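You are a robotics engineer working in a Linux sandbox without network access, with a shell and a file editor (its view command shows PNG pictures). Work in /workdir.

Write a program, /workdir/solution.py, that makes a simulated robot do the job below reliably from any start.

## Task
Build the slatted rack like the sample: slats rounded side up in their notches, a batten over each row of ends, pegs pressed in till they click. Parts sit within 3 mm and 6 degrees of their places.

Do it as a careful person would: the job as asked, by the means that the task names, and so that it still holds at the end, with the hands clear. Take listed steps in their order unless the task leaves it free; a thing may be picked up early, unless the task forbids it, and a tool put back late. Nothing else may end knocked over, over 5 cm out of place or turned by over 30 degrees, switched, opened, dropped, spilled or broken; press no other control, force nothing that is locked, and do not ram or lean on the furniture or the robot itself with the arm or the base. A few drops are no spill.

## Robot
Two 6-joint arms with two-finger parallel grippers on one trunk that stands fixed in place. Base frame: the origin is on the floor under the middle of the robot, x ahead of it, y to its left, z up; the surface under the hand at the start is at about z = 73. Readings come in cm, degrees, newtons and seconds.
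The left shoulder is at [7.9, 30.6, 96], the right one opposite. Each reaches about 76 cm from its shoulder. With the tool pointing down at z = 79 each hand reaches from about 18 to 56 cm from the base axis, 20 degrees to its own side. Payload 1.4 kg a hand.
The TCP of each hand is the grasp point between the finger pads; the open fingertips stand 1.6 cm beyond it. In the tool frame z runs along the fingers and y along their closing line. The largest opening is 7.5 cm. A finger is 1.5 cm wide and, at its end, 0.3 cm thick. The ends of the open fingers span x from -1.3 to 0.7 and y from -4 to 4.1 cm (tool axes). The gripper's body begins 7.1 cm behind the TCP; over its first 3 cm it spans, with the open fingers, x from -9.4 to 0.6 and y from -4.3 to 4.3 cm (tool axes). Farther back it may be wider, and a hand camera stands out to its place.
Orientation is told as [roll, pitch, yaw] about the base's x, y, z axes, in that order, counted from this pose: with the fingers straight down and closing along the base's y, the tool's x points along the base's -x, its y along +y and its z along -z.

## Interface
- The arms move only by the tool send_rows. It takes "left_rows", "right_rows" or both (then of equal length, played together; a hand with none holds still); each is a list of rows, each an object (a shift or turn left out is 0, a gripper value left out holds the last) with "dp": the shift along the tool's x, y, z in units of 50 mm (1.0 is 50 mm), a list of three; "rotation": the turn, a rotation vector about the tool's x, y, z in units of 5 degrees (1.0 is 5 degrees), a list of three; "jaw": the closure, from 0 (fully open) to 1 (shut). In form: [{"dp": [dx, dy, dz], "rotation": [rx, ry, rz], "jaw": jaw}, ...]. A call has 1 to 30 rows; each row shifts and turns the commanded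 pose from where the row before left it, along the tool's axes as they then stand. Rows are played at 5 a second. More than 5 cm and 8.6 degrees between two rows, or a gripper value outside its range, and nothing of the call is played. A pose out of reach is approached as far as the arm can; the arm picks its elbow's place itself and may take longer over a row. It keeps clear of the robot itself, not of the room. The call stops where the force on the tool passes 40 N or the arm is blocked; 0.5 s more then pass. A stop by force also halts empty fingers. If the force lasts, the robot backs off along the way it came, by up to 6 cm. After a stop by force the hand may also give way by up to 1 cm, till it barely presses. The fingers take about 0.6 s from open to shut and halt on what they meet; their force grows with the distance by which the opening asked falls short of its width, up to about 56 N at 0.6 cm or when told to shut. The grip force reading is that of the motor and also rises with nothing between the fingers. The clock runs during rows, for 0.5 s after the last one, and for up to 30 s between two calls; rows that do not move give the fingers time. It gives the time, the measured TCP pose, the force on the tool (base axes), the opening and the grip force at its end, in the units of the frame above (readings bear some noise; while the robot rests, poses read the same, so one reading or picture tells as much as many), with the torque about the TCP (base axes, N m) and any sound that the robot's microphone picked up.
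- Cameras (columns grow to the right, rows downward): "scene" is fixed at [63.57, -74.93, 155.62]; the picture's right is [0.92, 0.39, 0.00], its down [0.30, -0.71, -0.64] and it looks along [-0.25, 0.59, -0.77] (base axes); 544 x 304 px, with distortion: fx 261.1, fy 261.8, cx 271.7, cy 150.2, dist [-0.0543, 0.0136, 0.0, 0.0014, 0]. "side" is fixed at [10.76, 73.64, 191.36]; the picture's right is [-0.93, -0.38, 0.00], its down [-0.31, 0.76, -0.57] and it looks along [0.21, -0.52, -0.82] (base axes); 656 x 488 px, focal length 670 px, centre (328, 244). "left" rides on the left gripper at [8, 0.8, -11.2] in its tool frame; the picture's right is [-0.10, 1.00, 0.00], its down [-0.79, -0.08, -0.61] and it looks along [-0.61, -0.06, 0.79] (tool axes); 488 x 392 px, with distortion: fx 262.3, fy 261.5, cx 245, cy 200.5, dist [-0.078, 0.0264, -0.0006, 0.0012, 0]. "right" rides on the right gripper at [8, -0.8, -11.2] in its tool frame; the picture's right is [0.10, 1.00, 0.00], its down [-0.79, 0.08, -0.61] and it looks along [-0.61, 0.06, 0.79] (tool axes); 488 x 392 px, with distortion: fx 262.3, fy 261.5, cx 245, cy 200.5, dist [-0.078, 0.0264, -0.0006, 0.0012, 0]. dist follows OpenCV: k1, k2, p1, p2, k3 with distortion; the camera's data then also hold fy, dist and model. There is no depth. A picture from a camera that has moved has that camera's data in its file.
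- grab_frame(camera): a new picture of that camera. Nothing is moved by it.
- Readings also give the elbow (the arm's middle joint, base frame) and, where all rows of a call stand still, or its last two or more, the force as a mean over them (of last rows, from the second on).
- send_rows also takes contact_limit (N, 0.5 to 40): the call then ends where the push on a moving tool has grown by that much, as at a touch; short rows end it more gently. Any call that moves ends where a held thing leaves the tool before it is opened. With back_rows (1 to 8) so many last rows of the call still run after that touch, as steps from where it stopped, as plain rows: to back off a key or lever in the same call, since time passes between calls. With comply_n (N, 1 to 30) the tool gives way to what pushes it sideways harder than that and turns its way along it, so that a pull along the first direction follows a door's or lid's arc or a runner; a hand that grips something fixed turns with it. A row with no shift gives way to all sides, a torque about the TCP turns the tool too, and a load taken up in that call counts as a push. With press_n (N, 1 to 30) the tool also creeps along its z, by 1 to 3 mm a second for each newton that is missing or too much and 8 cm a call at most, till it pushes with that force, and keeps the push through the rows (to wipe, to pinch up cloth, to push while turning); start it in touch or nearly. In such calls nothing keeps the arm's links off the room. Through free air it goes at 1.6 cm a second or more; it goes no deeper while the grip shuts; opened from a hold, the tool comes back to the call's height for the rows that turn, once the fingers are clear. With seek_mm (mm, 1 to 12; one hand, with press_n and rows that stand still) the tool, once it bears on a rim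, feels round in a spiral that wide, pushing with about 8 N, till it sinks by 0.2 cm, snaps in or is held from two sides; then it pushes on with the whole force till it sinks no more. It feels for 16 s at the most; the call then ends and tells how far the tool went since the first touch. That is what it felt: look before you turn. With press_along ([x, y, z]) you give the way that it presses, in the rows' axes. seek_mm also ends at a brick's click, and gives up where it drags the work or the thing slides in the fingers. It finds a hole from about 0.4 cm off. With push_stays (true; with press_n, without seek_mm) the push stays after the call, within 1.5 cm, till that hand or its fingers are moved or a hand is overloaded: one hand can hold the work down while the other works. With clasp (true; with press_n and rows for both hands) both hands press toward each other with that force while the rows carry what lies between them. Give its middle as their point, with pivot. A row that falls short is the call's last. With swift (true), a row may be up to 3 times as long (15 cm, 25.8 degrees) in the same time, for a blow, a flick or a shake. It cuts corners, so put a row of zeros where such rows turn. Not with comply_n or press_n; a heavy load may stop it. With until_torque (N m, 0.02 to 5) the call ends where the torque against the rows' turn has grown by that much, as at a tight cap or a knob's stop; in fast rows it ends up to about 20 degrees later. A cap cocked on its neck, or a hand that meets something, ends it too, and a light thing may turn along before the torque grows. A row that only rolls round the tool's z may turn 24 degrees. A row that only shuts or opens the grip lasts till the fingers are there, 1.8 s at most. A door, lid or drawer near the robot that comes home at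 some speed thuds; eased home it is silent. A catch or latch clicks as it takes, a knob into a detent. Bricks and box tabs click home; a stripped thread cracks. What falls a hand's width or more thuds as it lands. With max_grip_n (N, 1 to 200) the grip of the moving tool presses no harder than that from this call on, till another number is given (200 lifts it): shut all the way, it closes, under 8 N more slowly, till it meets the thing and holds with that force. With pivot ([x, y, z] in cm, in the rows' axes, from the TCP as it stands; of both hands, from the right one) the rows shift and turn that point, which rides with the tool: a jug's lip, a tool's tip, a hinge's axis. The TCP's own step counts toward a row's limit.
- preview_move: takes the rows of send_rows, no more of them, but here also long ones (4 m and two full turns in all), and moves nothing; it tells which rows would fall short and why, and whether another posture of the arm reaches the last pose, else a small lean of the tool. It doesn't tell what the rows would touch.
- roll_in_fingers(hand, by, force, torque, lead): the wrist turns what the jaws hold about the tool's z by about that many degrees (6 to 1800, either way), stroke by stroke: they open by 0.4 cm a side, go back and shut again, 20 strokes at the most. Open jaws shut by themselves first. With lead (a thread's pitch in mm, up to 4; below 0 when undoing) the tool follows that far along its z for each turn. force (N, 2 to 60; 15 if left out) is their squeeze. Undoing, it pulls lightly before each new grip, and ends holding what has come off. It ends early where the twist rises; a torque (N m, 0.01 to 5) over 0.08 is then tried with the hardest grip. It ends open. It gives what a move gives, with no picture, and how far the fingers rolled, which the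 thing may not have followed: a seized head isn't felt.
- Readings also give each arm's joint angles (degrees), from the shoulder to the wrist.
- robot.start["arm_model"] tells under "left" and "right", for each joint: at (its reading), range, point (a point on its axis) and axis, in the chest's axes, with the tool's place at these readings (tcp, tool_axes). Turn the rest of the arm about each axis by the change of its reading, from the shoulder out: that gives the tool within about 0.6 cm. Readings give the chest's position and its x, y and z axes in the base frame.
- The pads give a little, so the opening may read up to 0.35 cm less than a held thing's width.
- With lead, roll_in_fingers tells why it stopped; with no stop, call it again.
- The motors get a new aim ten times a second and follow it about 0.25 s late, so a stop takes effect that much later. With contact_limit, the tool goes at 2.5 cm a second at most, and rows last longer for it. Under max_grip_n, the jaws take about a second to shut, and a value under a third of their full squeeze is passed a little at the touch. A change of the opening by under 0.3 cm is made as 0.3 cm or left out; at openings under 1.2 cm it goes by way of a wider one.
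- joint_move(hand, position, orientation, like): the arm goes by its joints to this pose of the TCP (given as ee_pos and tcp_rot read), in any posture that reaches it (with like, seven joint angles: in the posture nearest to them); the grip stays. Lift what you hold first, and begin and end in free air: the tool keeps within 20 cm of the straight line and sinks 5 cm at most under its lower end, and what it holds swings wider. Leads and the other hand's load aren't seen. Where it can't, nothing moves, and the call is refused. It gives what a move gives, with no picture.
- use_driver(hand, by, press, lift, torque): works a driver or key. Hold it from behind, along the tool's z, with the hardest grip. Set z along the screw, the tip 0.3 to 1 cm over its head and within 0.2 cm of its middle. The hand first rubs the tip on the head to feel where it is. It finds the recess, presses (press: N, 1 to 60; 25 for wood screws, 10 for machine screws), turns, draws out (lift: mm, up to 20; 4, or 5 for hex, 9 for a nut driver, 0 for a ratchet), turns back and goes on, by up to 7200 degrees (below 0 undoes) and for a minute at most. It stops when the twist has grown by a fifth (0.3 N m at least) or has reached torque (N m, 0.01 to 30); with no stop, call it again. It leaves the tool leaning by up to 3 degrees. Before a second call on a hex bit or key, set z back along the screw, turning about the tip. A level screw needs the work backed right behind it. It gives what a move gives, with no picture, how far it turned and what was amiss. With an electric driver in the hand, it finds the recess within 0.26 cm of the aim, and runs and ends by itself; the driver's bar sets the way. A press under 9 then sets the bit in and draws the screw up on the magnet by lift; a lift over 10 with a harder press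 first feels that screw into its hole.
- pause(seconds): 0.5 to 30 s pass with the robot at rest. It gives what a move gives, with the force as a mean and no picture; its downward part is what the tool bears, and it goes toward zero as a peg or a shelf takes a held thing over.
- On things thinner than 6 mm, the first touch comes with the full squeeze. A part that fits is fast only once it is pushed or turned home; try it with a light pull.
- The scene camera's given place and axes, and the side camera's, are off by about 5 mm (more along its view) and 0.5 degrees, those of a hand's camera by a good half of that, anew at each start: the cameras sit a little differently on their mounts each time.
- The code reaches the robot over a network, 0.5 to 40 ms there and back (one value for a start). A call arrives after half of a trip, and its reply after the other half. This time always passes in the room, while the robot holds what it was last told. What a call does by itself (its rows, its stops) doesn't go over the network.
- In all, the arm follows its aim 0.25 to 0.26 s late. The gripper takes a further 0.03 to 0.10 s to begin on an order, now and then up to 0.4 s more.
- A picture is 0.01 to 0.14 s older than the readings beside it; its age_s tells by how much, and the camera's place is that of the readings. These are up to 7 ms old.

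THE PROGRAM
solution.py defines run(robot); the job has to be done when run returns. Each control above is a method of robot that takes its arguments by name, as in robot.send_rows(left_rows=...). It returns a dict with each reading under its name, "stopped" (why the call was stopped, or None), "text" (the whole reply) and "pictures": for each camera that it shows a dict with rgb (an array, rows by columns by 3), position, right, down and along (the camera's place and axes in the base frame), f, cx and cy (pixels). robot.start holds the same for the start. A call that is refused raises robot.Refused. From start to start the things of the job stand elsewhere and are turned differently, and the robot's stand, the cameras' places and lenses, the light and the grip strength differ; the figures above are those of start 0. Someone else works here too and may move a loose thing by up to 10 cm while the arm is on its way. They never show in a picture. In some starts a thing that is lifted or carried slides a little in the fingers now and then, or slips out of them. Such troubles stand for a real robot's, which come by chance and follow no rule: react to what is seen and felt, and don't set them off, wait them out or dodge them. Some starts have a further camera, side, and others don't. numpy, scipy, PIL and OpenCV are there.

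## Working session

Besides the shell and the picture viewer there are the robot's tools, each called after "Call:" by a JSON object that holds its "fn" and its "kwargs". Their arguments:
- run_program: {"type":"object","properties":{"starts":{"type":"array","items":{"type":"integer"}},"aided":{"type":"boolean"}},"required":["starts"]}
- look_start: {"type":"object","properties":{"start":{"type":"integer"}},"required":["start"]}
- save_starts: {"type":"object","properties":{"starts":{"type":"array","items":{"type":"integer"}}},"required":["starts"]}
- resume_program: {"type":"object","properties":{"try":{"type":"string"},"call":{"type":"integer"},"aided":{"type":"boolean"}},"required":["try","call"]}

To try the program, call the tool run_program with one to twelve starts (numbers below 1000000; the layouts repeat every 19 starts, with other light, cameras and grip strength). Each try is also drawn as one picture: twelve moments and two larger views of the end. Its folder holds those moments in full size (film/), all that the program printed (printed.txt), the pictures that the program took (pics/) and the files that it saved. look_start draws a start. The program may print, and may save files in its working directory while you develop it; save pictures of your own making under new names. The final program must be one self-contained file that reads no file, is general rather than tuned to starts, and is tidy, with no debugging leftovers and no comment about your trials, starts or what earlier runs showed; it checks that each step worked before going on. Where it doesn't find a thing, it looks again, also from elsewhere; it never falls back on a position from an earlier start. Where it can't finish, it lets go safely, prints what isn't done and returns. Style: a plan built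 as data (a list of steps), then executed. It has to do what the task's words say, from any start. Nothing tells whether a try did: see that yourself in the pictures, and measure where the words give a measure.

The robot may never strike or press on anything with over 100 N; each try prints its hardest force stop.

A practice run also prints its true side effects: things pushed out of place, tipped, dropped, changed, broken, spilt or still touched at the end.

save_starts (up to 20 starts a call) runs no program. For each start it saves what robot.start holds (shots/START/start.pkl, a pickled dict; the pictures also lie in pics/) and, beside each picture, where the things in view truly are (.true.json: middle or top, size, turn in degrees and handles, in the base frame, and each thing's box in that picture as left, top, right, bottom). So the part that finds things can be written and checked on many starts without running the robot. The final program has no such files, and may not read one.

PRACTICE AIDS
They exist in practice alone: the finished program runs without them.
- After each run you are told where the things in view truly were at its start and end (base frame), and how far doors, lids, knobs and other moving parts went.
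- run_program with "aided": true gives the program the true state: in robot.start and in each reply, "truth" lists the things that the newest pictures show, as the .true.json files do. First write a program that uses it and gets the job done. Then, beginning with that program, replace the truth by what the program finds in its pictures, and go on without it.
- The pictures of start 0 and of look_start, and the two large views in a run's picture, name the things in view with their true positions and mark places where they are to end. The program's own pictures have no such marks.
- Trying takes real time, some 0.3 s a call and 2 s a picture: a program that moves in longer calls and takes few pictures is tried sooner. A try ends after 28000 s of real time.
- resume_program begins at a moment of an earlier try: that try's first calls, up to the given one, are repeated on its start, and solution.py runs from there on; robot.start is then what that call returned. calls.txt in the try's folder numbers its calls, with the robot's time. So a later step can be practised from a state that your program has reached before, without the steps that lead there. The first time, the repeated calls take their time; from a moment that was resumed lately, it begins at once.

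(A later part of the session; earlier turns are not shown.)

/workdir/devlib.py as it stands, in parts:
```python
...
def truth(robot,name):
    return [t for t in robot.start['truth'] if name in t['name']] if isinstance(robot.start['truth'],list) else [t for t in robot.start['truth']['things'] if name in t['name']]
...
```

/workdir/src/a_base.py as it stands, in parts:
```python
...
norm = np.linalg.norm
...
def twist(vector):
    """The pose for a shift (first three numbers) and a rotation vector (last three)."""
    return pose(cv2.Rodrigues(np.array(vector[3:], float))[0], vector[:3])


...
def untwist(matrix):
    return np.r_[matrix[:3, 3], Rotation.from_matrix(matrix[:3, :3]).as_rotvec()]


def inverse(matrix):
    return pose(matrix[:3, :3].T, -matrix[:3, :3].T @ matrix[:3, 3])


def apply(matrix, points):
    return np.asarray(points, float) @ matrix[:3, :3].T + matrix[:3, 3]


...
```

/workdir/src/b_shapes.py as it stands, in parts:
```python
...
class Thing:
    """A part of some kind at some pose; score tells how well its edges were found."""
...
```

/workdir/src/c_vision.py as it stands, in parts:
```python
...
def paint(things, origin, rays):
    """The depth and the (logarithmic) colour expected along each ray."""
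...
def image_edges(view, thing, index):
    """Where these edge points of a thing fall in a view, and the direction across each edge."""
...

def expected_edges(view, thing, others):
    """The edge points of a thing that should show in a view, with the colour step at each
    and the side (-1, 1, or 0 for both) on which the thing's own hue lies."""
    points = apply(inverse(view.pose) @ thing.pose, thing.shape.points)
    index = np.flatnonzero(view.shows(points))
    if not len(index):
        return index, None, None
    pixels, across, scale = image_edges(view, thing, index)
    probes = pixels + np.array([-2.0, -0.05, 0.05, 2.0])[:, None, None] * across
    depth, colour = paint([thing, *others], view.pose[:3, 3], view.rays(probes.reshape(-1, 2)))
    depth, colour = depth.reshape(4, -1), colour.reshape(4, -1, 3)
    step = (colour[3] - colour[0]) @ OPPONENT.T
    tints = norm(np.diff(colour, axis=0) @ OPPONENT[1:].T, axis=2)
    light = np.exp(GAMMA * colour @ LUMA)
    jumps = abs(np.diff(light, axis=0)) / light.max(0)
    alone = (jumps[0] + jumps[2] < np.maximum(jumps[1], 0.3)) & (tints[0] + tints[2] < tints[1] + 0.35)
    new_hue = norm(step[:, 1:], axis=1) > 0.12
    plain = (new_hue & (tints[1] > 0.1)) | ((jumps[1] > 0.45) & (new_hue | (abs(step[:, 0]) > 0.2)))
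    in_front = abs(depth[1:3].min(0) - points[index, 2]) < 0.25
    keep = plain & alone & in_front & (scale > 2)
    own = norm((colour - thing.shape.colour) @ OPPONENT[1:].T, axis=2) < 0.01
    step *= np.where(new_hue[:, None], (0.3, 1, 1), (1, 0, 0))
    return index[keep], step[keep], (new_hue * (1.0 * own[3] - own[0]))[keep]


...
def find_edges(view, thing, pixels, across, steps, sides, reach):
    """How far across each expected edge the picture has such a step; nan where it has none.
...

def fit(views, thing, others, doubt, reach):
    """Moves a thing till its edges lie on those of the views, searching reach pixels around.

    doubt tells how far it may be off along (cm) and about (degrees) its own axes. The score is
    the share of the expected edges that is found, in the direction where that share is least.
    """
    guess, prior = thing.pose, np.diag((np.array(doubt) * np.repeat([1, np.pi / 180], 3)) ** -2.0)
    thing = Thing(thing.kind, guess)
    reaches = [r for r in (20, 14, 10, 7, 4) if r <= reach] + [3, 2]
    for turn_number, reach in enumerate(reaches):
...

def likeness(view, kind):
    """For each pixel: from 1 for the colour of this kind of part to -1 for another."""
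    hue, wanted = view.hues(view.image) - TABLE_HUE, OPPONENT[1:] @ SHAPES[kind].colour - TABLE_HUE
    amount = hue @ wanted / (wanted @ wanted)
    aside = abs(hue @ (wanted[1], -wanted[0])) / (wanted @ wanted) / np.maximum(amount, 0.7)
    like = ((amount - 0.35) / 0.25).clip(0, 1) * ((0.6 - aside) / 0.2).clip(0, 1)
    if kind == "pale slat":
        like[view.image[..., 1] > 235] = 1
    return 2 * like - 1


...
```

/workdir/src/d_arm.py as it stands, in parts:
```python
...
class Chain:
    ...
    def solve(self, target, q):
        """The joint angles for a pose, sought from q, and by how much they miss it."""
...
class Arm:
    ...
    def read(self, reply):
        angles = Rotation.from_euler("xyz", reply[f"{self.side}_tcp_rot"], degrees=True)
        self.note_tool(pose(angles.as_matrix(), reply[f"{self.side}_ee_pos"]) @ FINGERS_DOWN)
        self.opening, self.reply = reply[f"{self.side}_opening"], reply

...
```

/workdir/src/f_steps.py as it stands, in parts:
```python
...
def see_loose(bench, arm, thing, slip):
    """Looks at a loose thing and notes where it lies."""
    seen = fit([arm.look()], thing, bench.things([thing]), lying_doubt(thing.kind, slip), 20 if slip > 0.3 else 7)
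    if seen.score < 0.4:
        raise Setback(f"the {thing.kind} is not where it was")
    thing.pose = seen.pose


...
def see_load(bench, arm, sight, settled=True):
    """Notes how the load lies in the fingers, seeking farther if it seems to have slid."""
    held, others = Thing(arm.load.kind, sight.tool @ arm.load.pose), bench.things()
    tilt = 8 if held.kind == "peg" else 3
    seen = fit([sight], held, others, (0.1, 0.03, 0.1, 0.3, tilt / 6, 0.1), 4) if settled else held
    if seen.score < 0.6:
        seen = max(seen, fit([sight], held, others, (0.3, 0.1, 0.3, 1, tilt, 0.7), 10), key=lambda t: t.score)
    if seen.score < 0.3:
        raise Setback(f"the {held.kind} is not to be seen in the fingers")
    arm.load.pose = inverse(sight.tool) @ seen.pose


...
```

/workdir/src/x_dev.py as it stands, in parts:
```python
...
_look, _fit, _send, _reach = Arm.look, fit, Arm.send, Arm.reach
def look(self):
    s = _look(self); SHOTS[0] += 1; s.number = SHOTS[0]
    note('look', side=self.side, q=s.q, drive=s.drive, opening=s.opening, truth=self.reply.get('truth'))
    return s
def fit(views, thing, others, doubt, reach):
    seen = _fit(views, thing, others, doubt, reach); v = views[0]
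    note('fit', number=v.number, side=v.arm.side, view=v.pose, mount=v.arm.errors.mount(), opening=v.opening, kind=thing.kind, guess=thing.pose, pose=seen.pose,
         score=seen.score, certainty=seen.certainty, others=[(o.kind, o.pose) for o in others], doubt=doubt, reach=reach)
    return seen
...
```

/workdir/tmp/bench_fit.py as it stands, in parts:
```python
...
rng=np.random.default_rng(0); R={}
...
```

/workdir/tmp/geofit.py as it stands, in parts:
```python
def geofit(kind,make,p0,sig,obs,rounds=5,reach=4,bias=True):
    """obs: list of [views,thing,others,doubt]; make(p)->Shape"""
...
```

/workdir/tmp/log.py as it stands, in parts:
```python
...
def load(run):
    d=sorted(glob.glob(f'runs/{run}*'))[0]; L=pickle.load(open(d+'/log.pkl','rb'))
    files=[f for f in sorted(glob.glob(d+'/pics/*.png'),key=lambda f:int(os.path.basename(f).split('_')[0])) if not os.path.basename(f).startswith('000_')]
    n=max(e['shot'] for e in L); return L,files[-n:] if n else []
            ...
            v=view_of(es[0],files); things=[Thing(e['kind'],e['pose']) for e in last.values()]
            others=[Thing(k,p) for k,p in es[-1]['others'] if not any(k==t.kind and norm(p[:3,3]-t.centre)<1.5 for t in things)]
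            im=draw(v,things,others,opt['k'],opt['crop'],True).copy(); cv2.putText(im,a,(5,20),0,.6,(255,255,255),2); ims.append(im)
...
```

```bash
cd /workdir && cat tmp/lib.py; ls runs; ls runs/012_start0; ls tmp; cat tmp/bench_fit.py; cat tmp/g1.py; cat tmp/geofit.py
```

```text
import sys,pickle,glob,json,time,os
os.chdir('/workdir')
for f in sorted(glob.glob('src/[a-w]_*.py')): exec(compile(open(f).read(),f,'exec'))
np.set_printoptions(precision=2,suppress=True,linewidth=170)
def mosaic(ims,cols,path='tmp/a.png',k=1):
    ims=[cv2.resize(i,None,fx=k,fy=k,interpolation=cv2.INTER_CUBIC if k>1 else cv2.INTER_AREA) if k!=1 else i for i in ims]
    while len(ims)%cols: ims.append(ims[0]*0)
    cv2.imwrite(path,np.vstack([np.hstack(ims[i:i+cols]) for i in range(0,len(ims),cols)])[:,:,::-1])
def draw(view,things,others=(),k=2,crop=None,mask=False):
    im=cv2.resize(np.clip(view.image-4,0,255).astype(np.uint8),None,fx=k,fy=k,interpolation=cv2.INTER_CUBIC)
    if mask:
        cs,_=cv2.findContours(cv2.resize(view.hidden,None,fx=k,fy=k,interpolation=0),cv2.RETR_LIST,cv2.CHAIN_APPROX_SIMPLE); cv2.drawContours(im,cs,-1,(0,200,255),1)
    for t in things:
        idx,steps,sides=expected_edges(view,t,[o for o in list(others)+list(things) if o is not t])
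        if not len(idx): continue
        px,ac,_=image_edges(view,t,idx); off=find_edges(view,t,px,ac,steps,sides,2)
        for p,o in zip(px,off):
            x,y=((p+.5)*k-.5).round().astype(int); im[max(y-(k>1),0):y+1,max(x-(k>1),0):x+1]=(0,0,255) if abs(o)<0.9 else (255,0,0)
    if crop: im=im[crop[1]*k:crop[3]*k,crop[0]*k:crop[2]*k]
    return im
def true_things(tr):
    out=[]
    for t in tr:
        n=t['name']; x,y,z=t['centre']
        if 'frame' in n: out.append(Thing('frame',shift(x,y,z-1.5)@turn('z',(t['yaw']+180)%180-90)))
        elif 'slat' in n: out.append(Thing('green slat' if 'green' in n else 'pale slat',shift(x,y,z-.6)@turn('z',(t['yaw']+180)%180-90)))
        elif 'batten' in n: out.append(Thing('batten',shift(x,y,z-.5)@turn('z',t['yaw'])))
        else: out.append(Thing('peg',shift(x,y,z)@turn('z',t['yaw'])))
    return out
002_start0
003_start0
003_start3
004_start0
005_start0
006_start0
007_start0
008_start1
008_start14
008_start2
008_start6
008_start9
009_start0
010_start0
011_start0
012_start0
calls.txt
film
film.png
log.pkl
pics
printed.txt
solution.py
a.png
b.png
bench_fit.py
c_vision_old.py
cal.py
cal_008_start1.pkl
cal_008_start14.pkl
cal_008_start2.pkl
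cal_008_start6.pkl
cal_008_start9.pkl
fit1.py
fits.pkl
fits2.pkl
found.pkl
g1.py
g2.py
g3.py
geo.py
geofit.py
lefta.png
leftb.png
lib.py
log.py
ls.py
m.py
o1.txt
o2.txt
r.py
rect.py
righta.png
rightb.png
sidea.png
sideb.png
t.py
t1.py
t2.py
t3.py
t4.py
t5.py
t6.py
t7.py
t8.py
t9.py
zoom.py
exec(open('/workdir/tmp/log.py').read().split("if __name__")[0])
for a in sys.argv[1:]:
    if '=' in a: exec(a)
rng=np.random.default_rng(0); R={}
for run in [a for a in sys.argv[1:] if '=' not in a]:
    L,files=load(run); ref=None; cases=[]
    for e in L:
        if e['tag']=='fetch' or e['tag']=='relay': ref=None
        if e['tag']!='fit' or e['kind']=='fingertips': continue
        tool=e['view']@inverse(e['mount']); held=abs(e['opening']-WIDTH.get(e['kind'],9)+.1)<.25; truth=e['pose']
        if held:
            if ref is None: ref=inverse(tool)@e['pose']
            truth=tool@ref
        elif e['score']<.55: continue
        far=norm(e['view'][:3,3]-e['pose'][:3,3])>30 and e['view'][2,3]>100
        cases.append((e['kind'].split()[-1]+(' held' if held else ' far' if far else ' near'),e,truth))
    for name in set(c[0] for c in cases):
        cs=[c for c in cases if c[0]==name]; cs=cs[::max(1,len(cs)//24)]
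        for _,e,truth in cs:
            v=view_of(e,files); others=[Thing(*o) for o in e['others']]; d=np.array(e['doubt'])*np.repeat([1,np.pi/180],3)
            d=np.minimum(d,[.4,.4,.3,.02,.02,.02]); pts=SHAPES[e['kind']].corners
            for k in range(2):
                t=fit([v],Thing(e['kind'],truth@twist(d*rng.normal(size=6)*.4*k)),others,e['doubt'],e['reach'])
                R.setdefault(name,[]).append((norm(apply(t.pose,pts)-apply(truth,pts),axis=1).max(),t.score))
for name,r in sorted(R.items()):
    r=np.array(r); print(f'{name:12} n={len(r)} err',np.percentile(r[:,0],[50,80,95]),'score',np.percentile(r[:,1],[5,20,50]))
exec(open('/workdir/tmp/log.py').read().split("if __name__")[0]); exec(open('tmp/geofit.py').read())
obs=[]
for run in sys.argv[1:]:
    L,files=load(run); last={}
    for e in L:
        if e['tag']=='fit' and e['kind']=='frame' and e['number']>8 and e['score']>.25: last[e['number']]=e
    es=list(last.values()); es=es[::max(1,len(es)//25)]
    for e in es: obs.append([[view_of(e,files)],Thing('frame',e['pose']),[Thing(*o) for o in e['others']],(.3,.3,.3,1,1,1)])
def mk(p):
    half_x,half_y,top,floor,pitch,rail,wall,bar,hg,hp,hx,hy,hr,cw,ch=p
    NY=(np.arange(9)-4)*pitch; halves=np.array([hg if 'green' in k else hp for k in PATTERN]); solids=[]
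    for s in (-1, 1):
        solids.append(box((-half_x, half_x), (s * bar, s * half_y), (0, top)))
        solids.append(box((s * rail, s * half_x), (-bar, bar), (0, floor)))
        solids.append(box((s * wall, s * half_x), (-bar, bar), (floor, top)))
        for tooth in zip(np.r_[-bar, NY + halves], np.r_[NY - halves, bar]):
            solids.append(np.vstack([box((s * rail, s * wall), tooth, (floor, top-ch)),box((s * rail, s * wall), (tooth[0]+cw*(tooth[0]>-bar),tooth[1]-cw*(tooth[1]<bar)), [top])]))
    return Shape(solids,(150,105,68),[(x,y,top,hr) for x in(-hx,hx) for y in(-hy,hy)],gap=.5)
print(len(obs))
geofit('frame',mk,[10,17.6,3,1.73,3.354,7.2,9.41,15,1.08,.73,8.6,16.3,.45,.15,.17],[.01,.01,.1,.2,.05,.1,.1,.1,.1,.1,.1,.1,.1,.1,.1],obs,5)
mosaic([draw(o[0][0],[o[1]],o[2],2,(40,0,440,300)) for o in (obs[0],obs[-1])],2)
def geofit(kind,make,p0,sig,obs,rounds=5,reach=4,bias=True):
    """obs: list of [views,thing,others,doubt]; make(p)->Shape"""
    p=np.array(p0,float); p0=p.copy(); sig=np.array(sig,float)
    for it in range(rounds):
        sh=SHAPES[kind]=make(p); V=sh.corners; nh=16*len(sh.holes); P=sh.points[:len(sh.points)-nh]
        W=np.zeros((len(P),len(V)))
        for n,(x,t) in enumerate(zip(P,sh.tangents)):
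            d=V-x; s=d@t; on=norm(d-s[:,None]*t,axis=1)<1e-6
            a=np.flatnonzero(on&(s<0)); b=np.flatnonzero(on&(s>0)); a=a[s[a].argmax()]; b=b[s[b].argmin()]
            W[n,a]=s[b]/(s[b]-s[a]); W[n,b]=1-W[n,a]
        dP=[]
        for e in np.eye(len(p)):
            s2=make(p+1e-4*e); dP.append(np.vstack([W@(s2.corners-V),(s2.points[len(s2.points)-nh:]-sh.points[len(P):]).reshape(-1,3)]))
        A=np.diag(sig**-2.); g=-A@(p-p0); sc=[];res=[]
        for o in obs:
            views,th,others,doubt=o[:4]
            if len(o)==4: o.append(th.pose)
            t=fit(views,Thing(kind,o[4]),others,doubt,reach); sc.append(t.score)
            prior=np.diag((np.array(doubt)*np.repeat([1,np.pi/180],3))**-2.); J=[];r=[]
            for v in views:
                idx,steps,sides=expected_edges(v,t,others)
                if not len(idx): continue
                px,ac,_=image_edges(v,t,idx); off=find_edges(v,t,px,ac,steps,sides,3); C=inverse(v.pose)@t.pose; X=sh.points[idx]
                mv=[v.pixels(apply(C@twist(1e-4*e),X)) for e in np.eye(6)]+[v.pixels(apply(C,X+d[idx])) for d in dP]
                ok=np.isfinite(off); J.append((((np.array(mv)-px)*ac).sum(2).T/1e-4)[ok]); r.append(off[ok])
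            if not J: continue
            J=np.vstack(J); r=np.concatenate(r); w=1/(1+(r/.8)**2); H=J.T*w@J; b=J.T*w@r; res.append(r)
            H[:6,:6]+=prior; b[:6]-=prior@untwist(inverse(o[4])@t.pose)
            K=H[6:,:6]@np.linalg.inv(H[:6,:6]); A+=H[6:,6:]-K@H[:6,6:]; g+=b[6:]-K@b[:6]; o[1]=t
        p=p+np.linalg.solve(A,g)
        print(kind,'score',np.percentile(sc,[10,50,90]),'res',np.median(abs(np.concatenate(res))).round(2),np.round(p,3).tolist())
    print('  sd',np.sqrt(np.diag(np.linalg.inv(A))).round(3).tolist()); SHAPES[kind]=make(p)
    return p
```

View /workdir/start0/pics/000_scene.png

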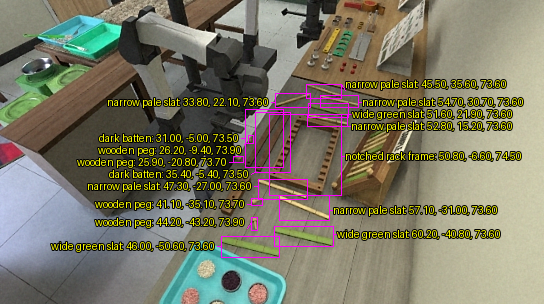

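```bash
cd /workdir && python tmp/log.py 012 list 92 125 fit steer peck seated fetch setback push batten | cut -c1-220; cat runs/012_start0/printed.txt; wc -l runs/012_start0/calls.txt
```

```text
92 fit frame 0.74 d[-0.13 -0.03 -0.12  0.13 -0.06 -0.02] at [50.6  -6.59 73.09]
92 fit green slat 0.81 d[-0.05 -0.    0.05 -0.01 -0.03 -0.03] at [50.32  7.02 78.29]
92 steer miss=[[-0.23, 0.21, 1.33], [-0.22, 0.17, 1.09]]
93 fit frame 0.67 d[-0.02 -0.02 -0.   -0.03  0.   -0.03] at [50.58 -6.61 73.09]
93 fit green slat 0.71 d[-0.03  0.    0.02 -0.02  0.09 -0.01] at [50.61  6.77 77.15]
93 steer miss=[[0.07, -0.06, 0.09], [0.07, -0.05, 0.07]]
94 fit frame 0.62 d[ 0.02  0.04  0.   -0.05  0.1   0.08] at [50.6  -6.57 73.09]
94 fit green slat 0.21 d[ 0.01  0.    0.02  0.   -0.11  0.03] at [49.99  6.84 75.29]
94 fit green slat 0.42 d[ 0.    0.04  0.19 -0.08 -0.94  0.2 ] at [49.99  6.88 75.47]
94 peck miss=[[-0.15, -0.01, 0.42], [-0.15, 0.06, 0.8]]
95 fit frame 0.52 d[ 0.03 -0.02  0.08 -0.02 -0.16 -0.22] at [50.64 -6.58 73.17]
95 fit green slat 0.01 d[ 0.01 -0.01  0.62 -1.21  3.43 -0.43] at [50.22  6.84 75.55]
95 setback why=the slat 9 from the right is not to be seen
103 fit frame 0.78 d[-0.01  0.21 -0.22  0.18  0.02 -0.05] at [50.62 -6.37 72.95]
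103 fit frame 0.82 d[ 0.    0.07 -0.04  0.03  0.15 -0.14] at [50.64 -6.51 73.12]
103 fit green slat 0.78 d[-0.08  0.32  0.01 -0.51  0.09  0.11] at [ 50.88 -19.67  74.77]
103 fit green slat 0.65 d[ 0.05 -0.01  0.01 -0.16 -0.23 -0.05] at [ 51.02 -20.    74.77]
103 fit pale slat 0.99 d[-0.    0.   -0.11  0.14  0.03  0.04] at [ 50.95 -16.56  74.63]
103 fit pale slat 0.98 d[ 0.04 -0.02 -0.02  0.02 -0.13  0.02] at [ 50.99 -16.58  74.72]
103 fit pale slat 0.95 d[ 0.02  0.07 -0.14  0.13  0.07  0.16] at [ 50.91 -13.15  74.67]
103 fit pale slat 1.00 d[ 0.02 -0.01  0.02  0.01 -0.07  0.05] at [ 50.9  -13.24  74.83]
103 fit pale slat 0.83 d[-0.02 -0.1  -0.16 -0.34  0.28 -0.24] at [50.75 -9.92 74.62]
103 fit pale slat 0.82 d[ 0.01 -0.02 -0.05  0.01  0.07  0.12] at [50.78 -9.84 74.72]
103 fit green slat 0.45 d[ 0.07  0.04 -0.08  0.27 -0.23 -0.04] at [50.76 -6.49 74.79]
103 fit green slat 0.83 d[ 0.06  0.11 -0.13  0.62 -0.03  0.39] at [50.75 -6.43 74.74]
103 fit pale slat 0.68 d[-0.04  0.08 -0.08  0.37  0.17  0.13] at [50.55 -3.04 74.75]
103 fit pale slat 0.91 d[ 0.02 -0.04  0.02 -0.34 -0.03 -0.06] at [50.61 -3.16 74.85]
103 fit pale slat 0.82 d[ 0.06 -0.03  0.02 -0.27 -0.04 -0.34] at [50.51  0.23 74.87]
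103 fit pale slat 0.54 d[-0.01  0.12 -0.05  0.54  0.16  0.19] at [50.44  0.37 74.81]
103 fit pale slat 0.71 d[ 0.07  0.02  0.04 -0.09 -0.02 -0.38] at [50.43  3.63 74.88]
103 fit pale slat 0.52 d[-0.02  0.12 -0.05  0.59  0.14  0.12] at [50.34  3.72 74.78]
103 fit green slat 0.28 d[-0.04  0.34 -0.36  0.02  0.23  0.05] at [50.19  7.25 74.44]
103 fit green slat 0.92 d[ 0.09  0.02  0.04 -0.15 -0.11 -0.16] at [50.34  6.94 74.85]
103 fit batten 0.15 d[ 0.15  0.4  -0.38  0.6   1.14  0.2 ] at [58.83 -6.12 75.68]
103 fit batten 0.05 d[ 0.02  0.01 -0.48  0.46  1.89  0.24] at [59.22 -6.24 75.58]
103 fit batten 0.12 d[ 0.15  0.04 -0.57  0.29  0.79 -0.3 ] at [42.   -6.61 75.48]
103 fit batten 0.10 d[ 0.21  0.28 -0.07 -1.35 -0.08  0.27] at [41.75 -6.57 75.99]
103 fit peg 0.21 d[ 0.2  -0.05 -0.13  0.    0.1   0.18] at [ 59.58 -22.63  77.65]
103 fit peg 0.22 d[-0.04 -0.03  0.03 -0.    0.05 -0.07] at [ 59.74 -22.61  77.9 ]
103 fit peg 0.02 d[ 0.17  0.03 -0.12  0.   -0.05  0.05] at [58.64 10.08 77.69]
103 fit peg 0.10 d[ 0.03 -0.18  0.12  0.    0.01  0.07] at [58.88  9.88 77.82]
103 fit peg 0.08 d[ 0.26 -0.38  0.07 -0.   -0.09 -0.06] at [ 42.6  -23.45  77.59]
103 fit peg 0.23 d[-0.09  0.08  0.32 -0.02  0.05 -0.05] at [ 42.83 -22.99  77.95]
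103 fit peg 0.06 d[-0.    0.02 -0.02 -0.   -0.2  -0.14] at [41.55  9.56 77.85]
103 fit peg 0.11 d[-0.08 -0.1   0.11 -0.    0.03  0.05] at [41.68  9.45 77.93]
103 fit batten 0.82 d[-0.12 -0.04  0.05 -1.08  0.01 -0.3 ] at [30.76 -4.68 73.11]
103 fit batten 0.98 d[-0.12  0.07  0.26 -0.42  0.34 -0.26] at [30.87 -4.68 73.31]
103 fit batten 0.86 d[-0.11 -0.1   0.11 -0.5   0.1   0.67] at [35.1  -5.09 73.16]
103 fit batten 0.94 d[-0.09  0.02  0.29 -0.08  0.22  0.5 ] at [35.22 -5.11 73.34]
103 fit batten 0.20 d[ 0.97 -0.34  0.34  0.12  0.18 -1.33] at [ 34.86 -24.97  73.39]
103 fit batten 0.17 d[ 0.1   0.38 -0.13 -0.16  0.4   0.83] at [ 35.58 -24.1   72.92]
103 fit batten 0.18 d[ 0.35  0.15 -0.28  0.03  0.4  -0.32] at [ 31.77 -26.74  72.77]
103 fit batten 0.19 d[-0.01  0.19 -0.29  0.06 -0.26 -0.53] at [ 31.78 -26.38  72.76]
103 fit peg 0.83 d[-0.35 -0.36  0.03 -0.01 -3.5   3.82] at [ 42.92 -41.48  74.08]
103 fit peg 0.58 d[-0.16 -0.15 -0.01 -0.02 -5.4   2.53] at [ 43.19 -41.54  74.02]
103 fit peg 0.68 d[ 0.25  0.28  0.01 -0.05 -7.02 -0.09] at [ 26.26 -10.43  74.  ]
103 fit peg 0.68 d[ 0.05  0.1   0.07  0.06 -6.22 -2.23] at [ 26.48 -10.57  74.08]
103 fit peg 0.78 d[ 0.12  0.17 -0.1   0.07  5.97 -7.21] at [ 40.11 -35.83  73.9 ]
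103 fit peg 0.59 d[-0.16  0.16 -0.04 -0.02  5.34 -8.64] at [ 39.98 -36.06  73.99]
103 fit peg 0.88 d[-0.12  0.12 -0.07  0.23  2.61  5.51] at [ 27.1  -20.95  73.95]
103 fit peg 0.31 d[0.04 0.23 0.   0.   0.17 0.32] at [ 26.9  -21.01  74.01]
103 fit peg 0.05 d[-0.03 -0.35 -0.07 -0.07 -0.2  -3.94] at [ 35.03 -42.85  73.94]
103 fit peg 0.24 d[-0.16 -0.14 -0.04  0.08 -2.24  9.71] at [ 35.16 -43.06  73.99]
103 fit peg 0.34 d[  0.05   0.26   0.02  -0.41   3.59 -17.1 ] at [ 32.19 -28.34  74.03]
103 fit peg 0.22 d[-0.1  -0.51  0.09  0.41 -0.63 14.84] at [ 32.25 -29.12  74.11]
103 fit peg 0.00 d[0. 0. 0. 0. 0. 0.] at [24.8  42.6  74.01]
103 fit peg 0.22 d[-0.2   0.39 -0.03 -0.    2.04 -1.45] at [24.41 42.4  74.  ]
103 fit peg 0.00 d[0. 0. 0. 0. 0. 0.] at [31.8  68.2  74.01]
103 fit peg 0.06 d[-0.06 -0.36  0.    0.   -0.02 -4.39] at [31.93 67.86 74.02]
103 fetch side=right cost=1.88 along=-10.5 lean=20
104 fit batten 0.84 d[-0.34 -0.03 -0.23  0.02  1.19  0.34] at [35.19 -4.77 73.12]
105 fit batten 0.85 d[ 0.21  0.09  0.2   0.01 -0.35 -0.14] at [35.28 -4.98 73.31]
106 fit batten 1.00 d[ 0.13  0.02  0.06 -0.17 -0.01 -0.28] at [35.48 -5.04 77.78]
107 fit frame 0.72 d[ 0.01  0.16  0.09  0.82  0.81 -0.06] at [50.64 -6.35 73.15]
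107 fit batten 0.88 d[-0.02 -0.01 -0.02  0.02  0.09  0.01] at [54.81 -6.58 78.71]
107 steer miss=[[0.04, -0.27, 1.82], [-0.08, -0.27, 2.44]]
108 fit frame 0.70 d[ 0.06  0.04  0.09  0.14 -0.13 -0.01] at [50.7  -6.31 73.23]
108 fit batten 0.73 d[-0.03 -0.01 -0.03  0.05  0.06  0.  ] at [54.8  -6.18 76.5 ]
108 steer miss=[[-0.04, 0.07, -0.19], [-0.03, 0.07, -0.18]]
109 fit frame 0.62 d[-0.09  0.1  -0.04 -0.11  0.05  0.09] at [50.6  -6.21 73.2 ]
109 fit batten 0.70 d[-0.01 -0.09 -0.02  0.01  0.    0.03] at [54.65 -6.13 76.13]
109 batten miss=[[-4.58, 0.01, -0.02], [-4.59, 0.01, -0.02]]
109 push side=left cost=1.5 yaw=0 lean=30 point=[2.81, 11.6, 3.53] way=[1.0, 0.0, 0.0] length=3.93
110 fit frame 0.39 d[-0.08 -0.4  -0.05 -0.7  -0.11  0.26] at [50.53 -6.61 73.15]
110 fit batten 0.77 d[-0.02 -0.01 -0.02  0.17 -0.02  0.02] at [54.56 -6.46 76.06]
110 batten miss=[[-4.59, 0.02, -0.04], [-4.61, 0.02, -0.05]]
111 fit frame 0.23 d[ 0.41  0.12 -0.26  0.86 -0.12  0.05] at [50.93 -6.48 72.88]
111 setback why=the frame is not where it was
119 fit frame 0.71 d[ 0.1   0.22 -0.18  0.07 -0.36 -0.18] at [50.62 -6.39 72.96]
119 fit frame 0.75 d[ 0.09  0.11 -0.06 -0.12 -0.17 -0.3 ] at [50.61 -6.5  73.09]
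119 fit green slat 0.69 d[ 0.1  -0.26  0.03 -0.31 -0.02  0.16] at [ 50.96 -19.91  74.8 ]
119 fit green slat 0.52 d[ 0.13 -0.32  0.05 -0.18 -0.05 -0.18] at [ 50.99 -19.97  74.82]
119 fit pale slat 0.94 d[ 0.04 -0.04  0.01  0.12 -0.03  0.16] at [ 50.96 -16.58  74.65]
119 fit pale slat 0.95 d[ 0.06 -0.01  0.02  0.01 -0.2   0.  ] at [ 50.98 -16.55  74.65]
119 fit pale slat 0.89 d[ 0.03  0.06 -0.11  0.14  0.03  0.15] at [ 50.9  -13.16  74.72]
119 fit pale slat 0.97 d[-0.01  0.   -0.01 -0.    0.02  0.02] at [ 50.87 -13.22  74.82]
119 fit pale slat 0.77 d[-0.03  0.07 -0.04 -0.44  0.09  0.07] at [50.69 -9.84 74.57]
119 fit pale slat 0.84 d[ 0.1  -0.03  0.05  0.2  -0.18  0.23] at [50.83 -9.94 74.66]
119 fit green slat 0.37 d[ 0.   -0.03 -0.12  0.21 -0.03 -0.17] at [50.73 -6.44 74.63]
119 fit green slat 0.83 d[ 0.   -0.05 -0.02  0.51 -0.12  0.05] at [50.73 -6.47 74.72]
119 fit pale slat 0.68 d[-0.    0.1  -0.06  0.39  0.15  0.32] at [50.58 -3.05 74.78]
119 fit pale slat 0.76 d[ 0.01 -0.03  0.02 -0.44  0.02 -0.05] at [50.59 -3.18 74.87]
119 fit pale slat 0.75 d[ 0.   -0.02 -0.01 -0.32 -0.02 -0.01] at [50.49  0.22 74.86]
119 fit pale slat 0.43 d[-0.    0.11 -0.03  0.47  0.24  0.48] at [50.48  0.35 74.84]
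119 fit pale slat 0.75 d[-0.   -0.   -0.03 -0.15 -0.03  0.  ] at [50.41  3.64 74.84]
119 fit pale slat 0.53 d[ 0.    0.09 -0.02  0.58  0.21  0.47] at [50.4   3.73 74.86]
119 fit green slat 0.44 d[ 0.    0.36 -0.33  0.01  0.09  0.1 ] at [50.31  7.3  74.51]
119 fit green slat 0.88 d[-0.    0.01 -0.04 -0.08 -0.    0.04] at [50.31  6.96 74.81]
119 fit batten 0.66 d[-0.01  0.05 -0.04 -0.01 -0.18 -0.54] at [56.86 -6.3  75.97]
119 fit batten 0.94 d[-0.17 -0.03 -0.02  0.09 -0.37 -0.56] at [56.93 -6.47 75.99]
119 fit batten 0.17 d[ 0.13  0.05 -0.58  0.14  0.71 -0.5 ] at [41.96 -6.62 75.48]
119 fit batten 0.17 d[ 0.22  0.32 -0.06 -1.54  0.02  0.23] at [41.69 -6.54 75.99]
119 fit peg 0.29 d[ 0.12 -0.16  0.01 -0.    0.07  0.08] at [ 59.69 -22.73  77.73]
119 fit peg 0.23 d[-0.04 -0.06  0.02  0.    0.03  0.03] at [ 59.7  -22.63  77.89]
119 fit peg 0.11 d[ 0.41  0.07 -0.31  0.   -0.17 -0.07] at [58.43 10.12 77.44]
119 fit peg 0.16 d[ 0.48 -0.3  -0.21  0.01 -0.03 -0.09] at [58.53  9.76 77.37]
119 fit peg 0.08 d[ 0.24 -0.24 -0.11  0.    0.01 -0.03] at [ 42.38 -23.31  77.61]
119 fit peg 0.30 d[-0.09  0.12  0.32  0.01 -0.02 -0.05] at [ 42.8  -22.93  77.94]
119 fit peg 0.10 d[ 0.25 -0.23 -0.1  -0.   -0.37  0.02] at [41.45  9.33 77.61]
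119 fit peg 0.14 d[-0.09 -0.14  0.14  0.    0.06  0.07] at [41.68  9.43 77.94]
119 fit batten 0.93 d[-0.2  -0.02  0.14 -0.9   0.23 -0.19] at [30.78 -4.6  73.19]
119 fit batten 0.99 d[-0.11  0.06  0.32 -0.33  0.22 -0.29] at [30.86 -4.69 73.37]
119 fit batten 0.05 d[ 0.46  0.14 -0.07 -0.03  0.13 -0.05] at [ 31.78 -26.45  72.98]
119 fit batten 0.05 d[ 0.3  -0.01 -0.07  0.05 -0.08 -0.18] at [ 31.61 -26.3   72.98]
119 fit peg 0.78 d[-0.31 -0.37  0.   -0.   -3.51  3.95] at [ 42.93 -41.52  74.05]
119 fit peg 0.48 d[-0.03 -0.17 -0.13 -0.   -2.98  3.85] at [ 43.23 -41.65  73.89]
119 fit peg 0.72 d[ 0.2   0.23 -0.12 -0.12 -7.22 -2.36] at [ 26.33 -10.48  73.88]
119 fit peg 0.74 d[ 0.02  0.03  0.08 -0.01 -4.97 -0.6 ] at [ 26.56 -10.58  74.1 ]
119 fit peg 0.85 d[-0.09  0.29 -0.07 -0.11  0.78 -6.57] at [ 39.9  -35.94  73.96]
119 fit peg 0.52 d[-0.12  0.27 -0.05 -0.02  5.26 -8.16] at [ 39.9  -35.97  73.98]
119 fit peg 0.63 d[-0.02  0.06 -0.07  0.31  1.7   5.95] at [ 27.01 -20.86  73.95]
119 fit peg 0.36 d[-0.02  0.46 -0.02 -0.08  2.56 -5.64] at [ 26.9  -21.25  74.  ]
119 fit peg 0.14 d[-0.02 -0.49 -0.04 -0.15  0.7  -6.15] at [ 35.03 -42.71  73.98]
119 fit peg 0.25 d[-0.04 -0.03 -0.01  0.08  0.21 -4.47] at [ 35.04 -43.17  74.01]
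119 fit peg 0.34 d[  0.04   0.28   0.02  -0.27   2.   -17.55] at [ 32.17 -28.32  74.03]
119 fit peg 0.33 d[ 0.28  0.43  0.03 -0.08  7.97  2.14] at [ 32.36 -28.11  74.01]
119 fit peg 0.37 d[-0.32 -0.46 -0.02  0.   -1.23 -4.24] at [25.26 42.28 74.03]
119 fit peg 0.31 d[-0.18  0.41  0.02  0.05  2.57 -2.88] at [24.39 42.42 74.05]
119 fit peg 0.00 d[0. 0. 0. 0. 0. 0.] at [31.8  68.2  74.01]
119 fit peg 0.03 d[-0.03 -0.4  -0.    0.1   1.5  -4.72] at [31.98 67.83 74.01]
119 push side=right cost=1.0 yaw=0 lean=20 point=[3.38, -11.6, 3.41] way=[1.0, 0.0, 0.0] length=2.26
120 fit frame 0.38 d[-0.22  0.11 -0.01  0.12  0.24  0.04] at [50.39 -6.4  73.05]
120 fit batten 0.87 d[ 0.02 -0.11 -0.03  0.02  0.01  0.2 ] at [56.83 -6.37 75.93]
120 batten miss=[[-4.55, 0.02, -0.19], [0.2, -0.32, 0.01]]
121 fit frame 0.20 d[-0.06  0.07  0.12  0.2   0.02  0.13] at [50.32 -6.33 73.17]
121 setback why=the frame is not where it was
loose 15 built 0
slat 1 from the right 23 2; slat 2 from the right 30 2; slat 3 from the right 37 2; slat 4 from the right 48 3; SETBACK 50 right arm stopped: stopped in row 8 (right hand): the held thing left the tool; the commanded pose is now the measured one
slat 5 from the right 65 8; slat 6 from the right 73 2; slat 7 from the right 80 2; slat 8 from the right 88 2; SETBACK 95 the slat 9 from the right is not to be seen
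slat 9 from the right 103 8; SETBACK 111 the frame is not where it was
SETBACK 121 the frame is not where it was
367 runs/012_start0/calls.txt
```

```bash
cd /workdir && python tmp/log.py 012 show 109 110 111 120 121 95 k=1 cols=3 && python -c "
import cv2; print(cv2.imread('tmp/a.png').shape)"
```

```text
(784, 1464, 3)
```

View /workdir/tmp/a.png

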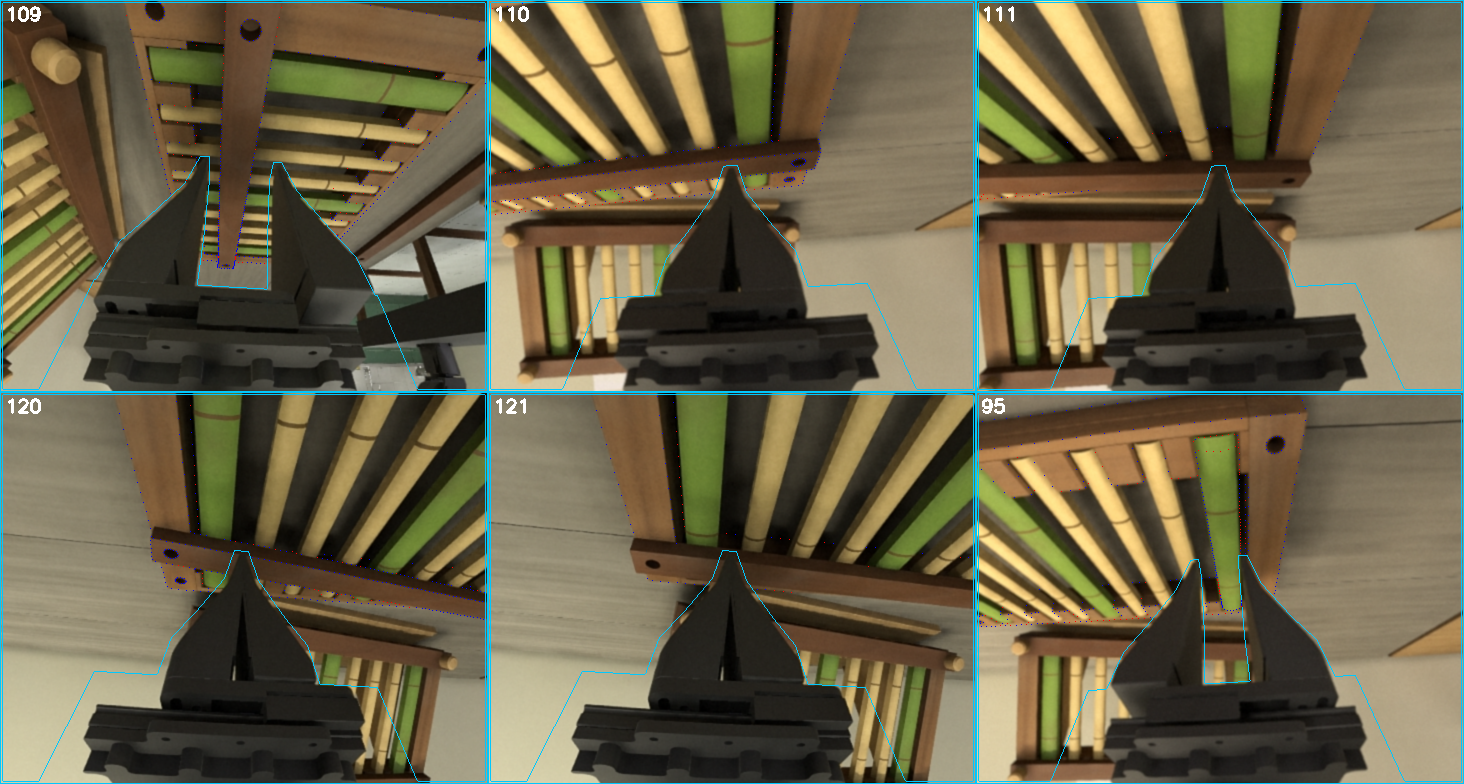

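```bash
cd /workdir && python - <<'E'
exec(open('/workdir/tmp/log.py').read().split("if __name__")[0])
L,files=load('012')
t=[e for e in L if e.get('truth')][-1]['truth']
for x in t: print(x)
E
sed -n '300,367p' runs/012_start0/calls.txt | cut -c1-120
```

```text
{'name': 'notched rack frame', 'centre': [50.7, -6.7, 74.5], 'size': [35.2, 20.0, 3.0], 'yaw': -88.0, 'tilt': 0, 'foot_top_z': [73.0, 76.0]}
{'name': 'wide green slat', 'centre': [50.3, 6.7, 75.4], 'size': [2.0, 18.6, 1.2], 'yaw': -88.0, 'tilt': 0, 'foot_top_z': [74.8, 76.0]}
{'name': 'narrow pale slat', 'centre': [50.4, 3.4, 75.4], 'size': [1.3, 18.6, 1.2], 'yaw': -88.0, 'tilt': 0, 'foot_top_z': [74.8, 76.0]}
{'name': 'narrow pale slat', 'centre': [50.6, -3.3, 75.4], 'size': [1.3, 18.6, 1.2], 'yaw': -88.0, 'tilt': 0, 'foot_top_z': [74.8, 76.0]}
{'name': 'narrow pale slat', 'centre': [50.6, 0.1, 75.4], 'size': [1.3, 18.6, 1.2], 'yaw': -88.0, 'tilt': 0, 'foot_top_z': [74.8, 76.0]}
{'name': 'wide green slat', 'centre': [50.8, -6.7, 75.4], 'size': [2.0, 18.6, 1.2], 'yaw': 92.0, 'tilt': 0, 'foot_top_z': [74.8, 76.0]}
{'name': 'narrow pale slat', 'centre': [50.9, -10.1, 75.4], 'size': [1.3, 18.6, 1.2], 'yaw': -88.0, 'tilt': 0, 'foot_top_z': [74.8, 76.0]}
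{'name': 'narrow pale slat', 'centre': [51.0, -13.3, 75.4], 'size': [1.3, 18.6, 1.2], 'yaw': -88.0, 'tilt': 0, 'foot_top_z': [74.8, 76.0]}
{'name': 'narrow pale slat', 'centre': [51.0, -16.7, 75.4], 'size': [1.3, 18.6, 1.2], 'yaw': -88.0, 'tilt': 0, 'foot_top_z': [74.8, 76.0]}
{'name': 'wide green slat', 'centre': [51.1, -20.0, 75.4], 'size': [2.0, 18.6, 1.2], 'yaw': 92.0, 'tilt': 0, 'foot_top_z': [74.8, 76.0]}
{'name': 'dark batten', 'centre': [31.0, -5.0, 73.5], 'size': [35.2, 2.4, 1.1], 'yaw': -90.0, 'tilt': 0, 'foot_top_z': [73.0, 74.1]}
{'name': 'dark batten', 'centre': [57.9, -6.6, 76.6], 'size': [35.2, 2.4, 1.1], 'yaw': -91.0, 'tilt': 0, 'foot_top_z': [76.0, 77.1]}
{'name': 'wooden peg', 'centre': [44.2, -43.2, 73.9], 'size': [1.8, 1.8, 4.2], 'yaw': -57.0, 'tilt': 89, 'foot_top_z': [73.0, 74.8]}
{'name': 'wooden peg', 'centre': [26.2, -9.4, 73.9], 'size': [1.8, 1.8, 4.2], 'yaw': 102.0, 'tilt': 89, 'foot_top_z': [73.0, 74.8]}
{'name': 'wooden peg', 'centre': [25.9, -20.8, 73.7], 'size': [1.8, 1.8, 4.2], 'yaw': 167.0, 'tilt': 75, 'foot_top_z': [72.2, 75.1]}
{'name': 'wooden peg', 'centre': [41.1, -35.1, 73.7], 'size': [1.8, 1.8, 4.2], 'yaw': 52.0, 'tilt': 79, 'foot_top_z': [72.5, 75.0]}
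300 478.0 s send_rows
301 479.1 s send_rows
302 479.1 s grab_frame
303 481.3 s send_rows
304 481.3 s grab_frame
305 484.4 s send_rows
306 484.4 s grab_frame
307 486.4 s send_rows
308 486.4 s grab_frame
309 489.1 s send_rows
310 500.5 s send_rows
311 500.5 s grab_frame
312 501.7 s send_rows
313 501.7 s grab_frame
314 503.7 s send_rows
315 504.6 s send_rows
316 505.9 s send_rows
317 508.2 s send_rows
318 508.2 s grab_frame
319 512.6 s send_rows
320 512.6 s grab_frame
321 515.3 s send_rows
322 516.6 s send_rows
323 518.7 s send_rows
324 519.8 s send_rows
325 519.8 s grab_frame
326 521.7 s send_rows
327 523.0 s send_rows
328 525.3 s send_rows
329 525.3 s grab_frame
330 530.6 s send_rows
331 535.2 s send_rows
332 535.2 s grab_frame
333 538.1 s send_rows
334 539.7 s send_rows
335 540.6 s send_rows
336 541.5 s send_rows
337 546.4 s send_rows
338 548.7 s send_rows
339 548.7 s grab_frame
340 550.4 s send_rows
341 554.9 s send_rows
342 555.9 s send_rows
343 556.8 s send_rows
344 557.9 s send_rows
345 557.9 s grab_frame
346 560.0 s send_rows
347 560.0 s grab_frame
348 563.2 s send_rows
349 563.2 s grab_frame
350 565.1 s send_rows
351 565.1 s grab_frame
352 567.8 s send_rows
353 568.9 s send_rows
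354 569.0 s grab_frame
355 571.1 s send_rows
356 571.1 s grab_frame
357 574.2 s send_rows
358 574.2 s grab_frame
359 576.2 s send_rows
360 576.2 s grab_frame
361 578.9 s send_rows
362 589.3 s send_rows
363 589.3 s grab_frame
364 592.4 s send_rows
365 595.3 s send_rows
366 597.2 s send_rows
367 597.2 s grab_frame
```

```bash
cd /workdir && python - <<'E'
import re
s=open('src/c_vision.py').read()
a=s.index('def fit(views'); b=s.index('def likeness')
new='''def measure_edges(view, lead, expected, reach):
    """How far the expected edges are off, and how they move when the leading part does."""
    slopes, offsets = [], []
    for part, index, steps, sides in expected:
        pixels, across, _ = image_edges(view, part, index)
        offsets.append(find_edges(view, part, pixels, across, steps, sides, reach))
        points = apply(inverse(lead.pose) @ part.pose, part.shape.points[index])
        moved = [view.pixels(apply(inverse(view.pose) @ lead.pose @ twist(1e-4 * e), points))
                 for e in np.eye(6)]
        slopes.append(((np.array(moved) - pixels) * across).sum(2).T / 1e-4)
    return np.vstack(slopes), np.concatenate(offsets)


def fit(view, thing, others, doubt, reach, riders=()):
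    """Moves a thing, with riders on it, till its edges lie on those found within reach pixels.

    doubt tells how far it may be off along (cm) and about (degrees) its own axes. The score is
    the share of the expected edges that is found, in the direction where that share is least.
    """
    guess, prior = thing.pose, np.diag((np.array(doubt) * np.repeat([1, np.pi / 180], 3)) ** -2.0)
    parts = [Thing(part.kind, part.pose) for part in (thing, *riders)]
    thing = parts[0]
    for turn_number, reach in enumerate([r for r in (20, 14, 10, 7, 4) if r <= reach] + [3, 2]):
        if turn_number % 3 == 0 or reach == 2:
            expected = [(part, *expected_edges(view, part, [*parts, *others])) for part in parts]
            expected = [entry for entry in expected if len(entry[1])]
        if sum(len(entry[1]) for entry in expected) < 12:
            return Thing(thing.kind, guess)
        slopes, offsets = measure_edges(view, thing, expected, reach)
        found, offsets = np.isfinite(offsets), np.nan_to_num(offsets)
        so_far, step = untwist(inverse(guess) @ thing.pose), np.zeros(6)
        for width in np.geomspace(0.5 * reach, max(0.5, 0.12 * reach), 5):
            weighted = slopes.T * (found / (1 + ((offsets - slopes @ step) / width) ** 2))
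            step = np.linalg.solve(weighted @ slopes + prior, weighted @ offsets - prior @ so_far)
        motion = thing.pose @ twist(step) @ inverse(thing.pose)
        for part in parts:
            part.pose = motion @ part.pose
    agreeing = slopes[found & (abs(offsets - slopes @ step) < 0.9)]
    thing.certainty = agreeing.T @ agreeing
    shares = np.linalg.solve(slopes.T @ slopes + prior, thing.certainty + prior)
    thing.score = min(np.linalg.eigvals(shares).real.min(), len(agreeing) / len(slopes))
    return thing


'''
s=s[:a]+new+s[b:]
s=s.replace('def expected_edges(view, thing, others):','def expected_edges(view, thing, scene):').replace('paint([thing, *others], view.pose','paint(scene, view.pose')
open('src/c_vision.py','w').write(s)
for f in ('src/e_bench.py','src/f_steps.py'):
    s=open(f).read(); s=s.replace('fit([sight], ','fit(sight, ').replace('fit([arm.look()], ','fit(arm.look(), '); open(f,'w').write(s)
s=open('src/x_dev.py').read()
s=s.replace('def fit(views, thing, others, doubt, reach):\n    seen = _fit(views, thing, others, doubt, reach); v = views[0]','def fit(v, thing, others, doubt, reach, riders=()):\n    seen = _fit(v, thing, others, doubt, reach, riders)')
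s=s.replace('doubt=doubt, reach=reach)','doubt=doubt, reach=reach, riders=[(o.kind, o.pose) for o in riders])')
open('src/x_dev.py','w').write(s)
s=open('tmp/lib.py').read()
s=s.replace('expected_edges(view,t,[o for o in list(others)+list(things) if o is not t])','expected_edges(view,t,list(others)+list(things))'); open('tmp/lib.py','w').write(s)
s=open('tmp/bench_fit.py').read()
s=s.replace("fit([v],Thing(e['kind'],truth@twist(d*rng.normal(size=6)*.4*k)),others,e['doubt'],e['reach'])","fit(v,Thing(e['kind'],truth@twist(d*rng.normal(size=6)*.4*k)),others,e['doubt'],e['reach'])").replace("if e['tag']!='fit' or","if e['tag']!='fit' or e.get('riders') or"); open('tmp/bench_fit.py','w').write(s)
s=open('tmp/geofit.py').read()
s=s.replace("t=fit(views,","t=fit(views[0],").replace("expected_edges(v,t,others)","expected_edges(v,t,[t,*others])"); open('tmp/geofit.py','w').write(s)
s=open('tmp/log.py').read()
s=s.replace("            others=[Thing(k,p)","            things+=[Thing(k,e['pose']@inverse(e['guess'])@p) for e in last.values() for k,p in e.get('riders',[]) if not any(k==t.kind and norm(p[:3,3]-t.centre)<1.5 for t in things)]\n            others=[Thing(k,p)"); open('tmp/log.py','w').write(s)
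E
grep -n "fit(" src/*.py | grep -v "^src/c_" | cut -c1-170; python tmp/bench_fit.py 012
```

```text
src/e_bench.py:170:    def misfit(x):
src/e_bench.py:193:            seen = fit(sight, guess, [], (1, 1, 1, 3, 3, 3), 10)
src/e_bench.py:213:            frame = fit(sight, bench.frame, [], (1, 1, 1, 3, 3, 3), 14)
src/e_bench.py:215:            tips = fit(sight, Thing("fingertips", sight.tool), [], (0.3, 0.3, 0.3, 0.4, 0.4, 0.4), 14)
src/e_bench.py:223:def best_fit(sights, thing, others, doubt, reach):
src/e_bench.py:229:    fits = [fit(sight, thing, others, doubt, reach) for sight in sorted(sights, key=merit)[-2:]]
src/e_bench.py:240:    frame = best_fit(sights, bench.frame, bench.things([bench.frame, *bench.loose]), (1, 1, 0.1, 0.3, 0.3, 3), 7)
src/e_bench.py:247:        seen = best_fit(sights, guess, bench.things(bench.loose), (0.2, 0.2, 0.2, 1, 1, 1), 4)
src/e_bench.py:259:            seen = best_fit(sights, bench.lying(kind, x, y, yaw), bench.things(), lying_doubt(kind, 1), 7)
src/f_steps.py:61:    seen = fit(arm.look(), thing, bench.things([thing]), lying_doubt(thing.kind, slip), 20 if slip > 0.3 else 7)
src/f_steps.py:91:    seen = fit(sight, held, others, (0.1, 0.03, 0.1, 0.3, tilt / 6, 0.1), 4) if settled else held
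src/f_steps.py:93:        seen = max(seen, fit(sight, held, others, (0.3, 0.1, 0.3, 1, tilt, 0.7), 10), key=lambda t: t.score)
src/f_steps.py:192:    seen = fit(sight, bench.frame, others, (0.4, 0.4, 0.25, 0.5, 0.5, 1), 10)
src/f_steps.py:201:    seen = fit(sight, guess, bench.things([place]) + held_things(sight), doubt, reach)
src/x_dev.py:12:def fit(v, thing, others, doubt, reach, riders=()):
src/x_dev.py:13:    seen = _fit(v, thing, others, doubt, reach, riders)
batten far   n=32 err [0.07 0.13 0.18] score [0.75 0.83 0.92]
batten held  n=6 err [0.06 0.09 0.1 ] score [0.72 0.72 0.86]
batten near  n=10 err [0.04 0.12 0.15] score [0.7  0.72 0.77]
frame far    n=28 err [0.02 0.08 0.1 ] score [0.62 0.65 0.72]
frame near   n=50 err [0.   0.   0.01] score [0.64 0.7  0.78]
peg far      n=46 err [0.11 0.23 0.34] score [0.55 0.63 0.67]
slat far     n=62 err [0.08 0.15 0.35] score [0.64 0.76 0.95]
slat held    n=88 err [0.04 0.07 0.15] score [0.38 0.77 0.88]
slat near    n=56 err [0.02 0.06 0.13] score [0.8  0.87 0.95]
```

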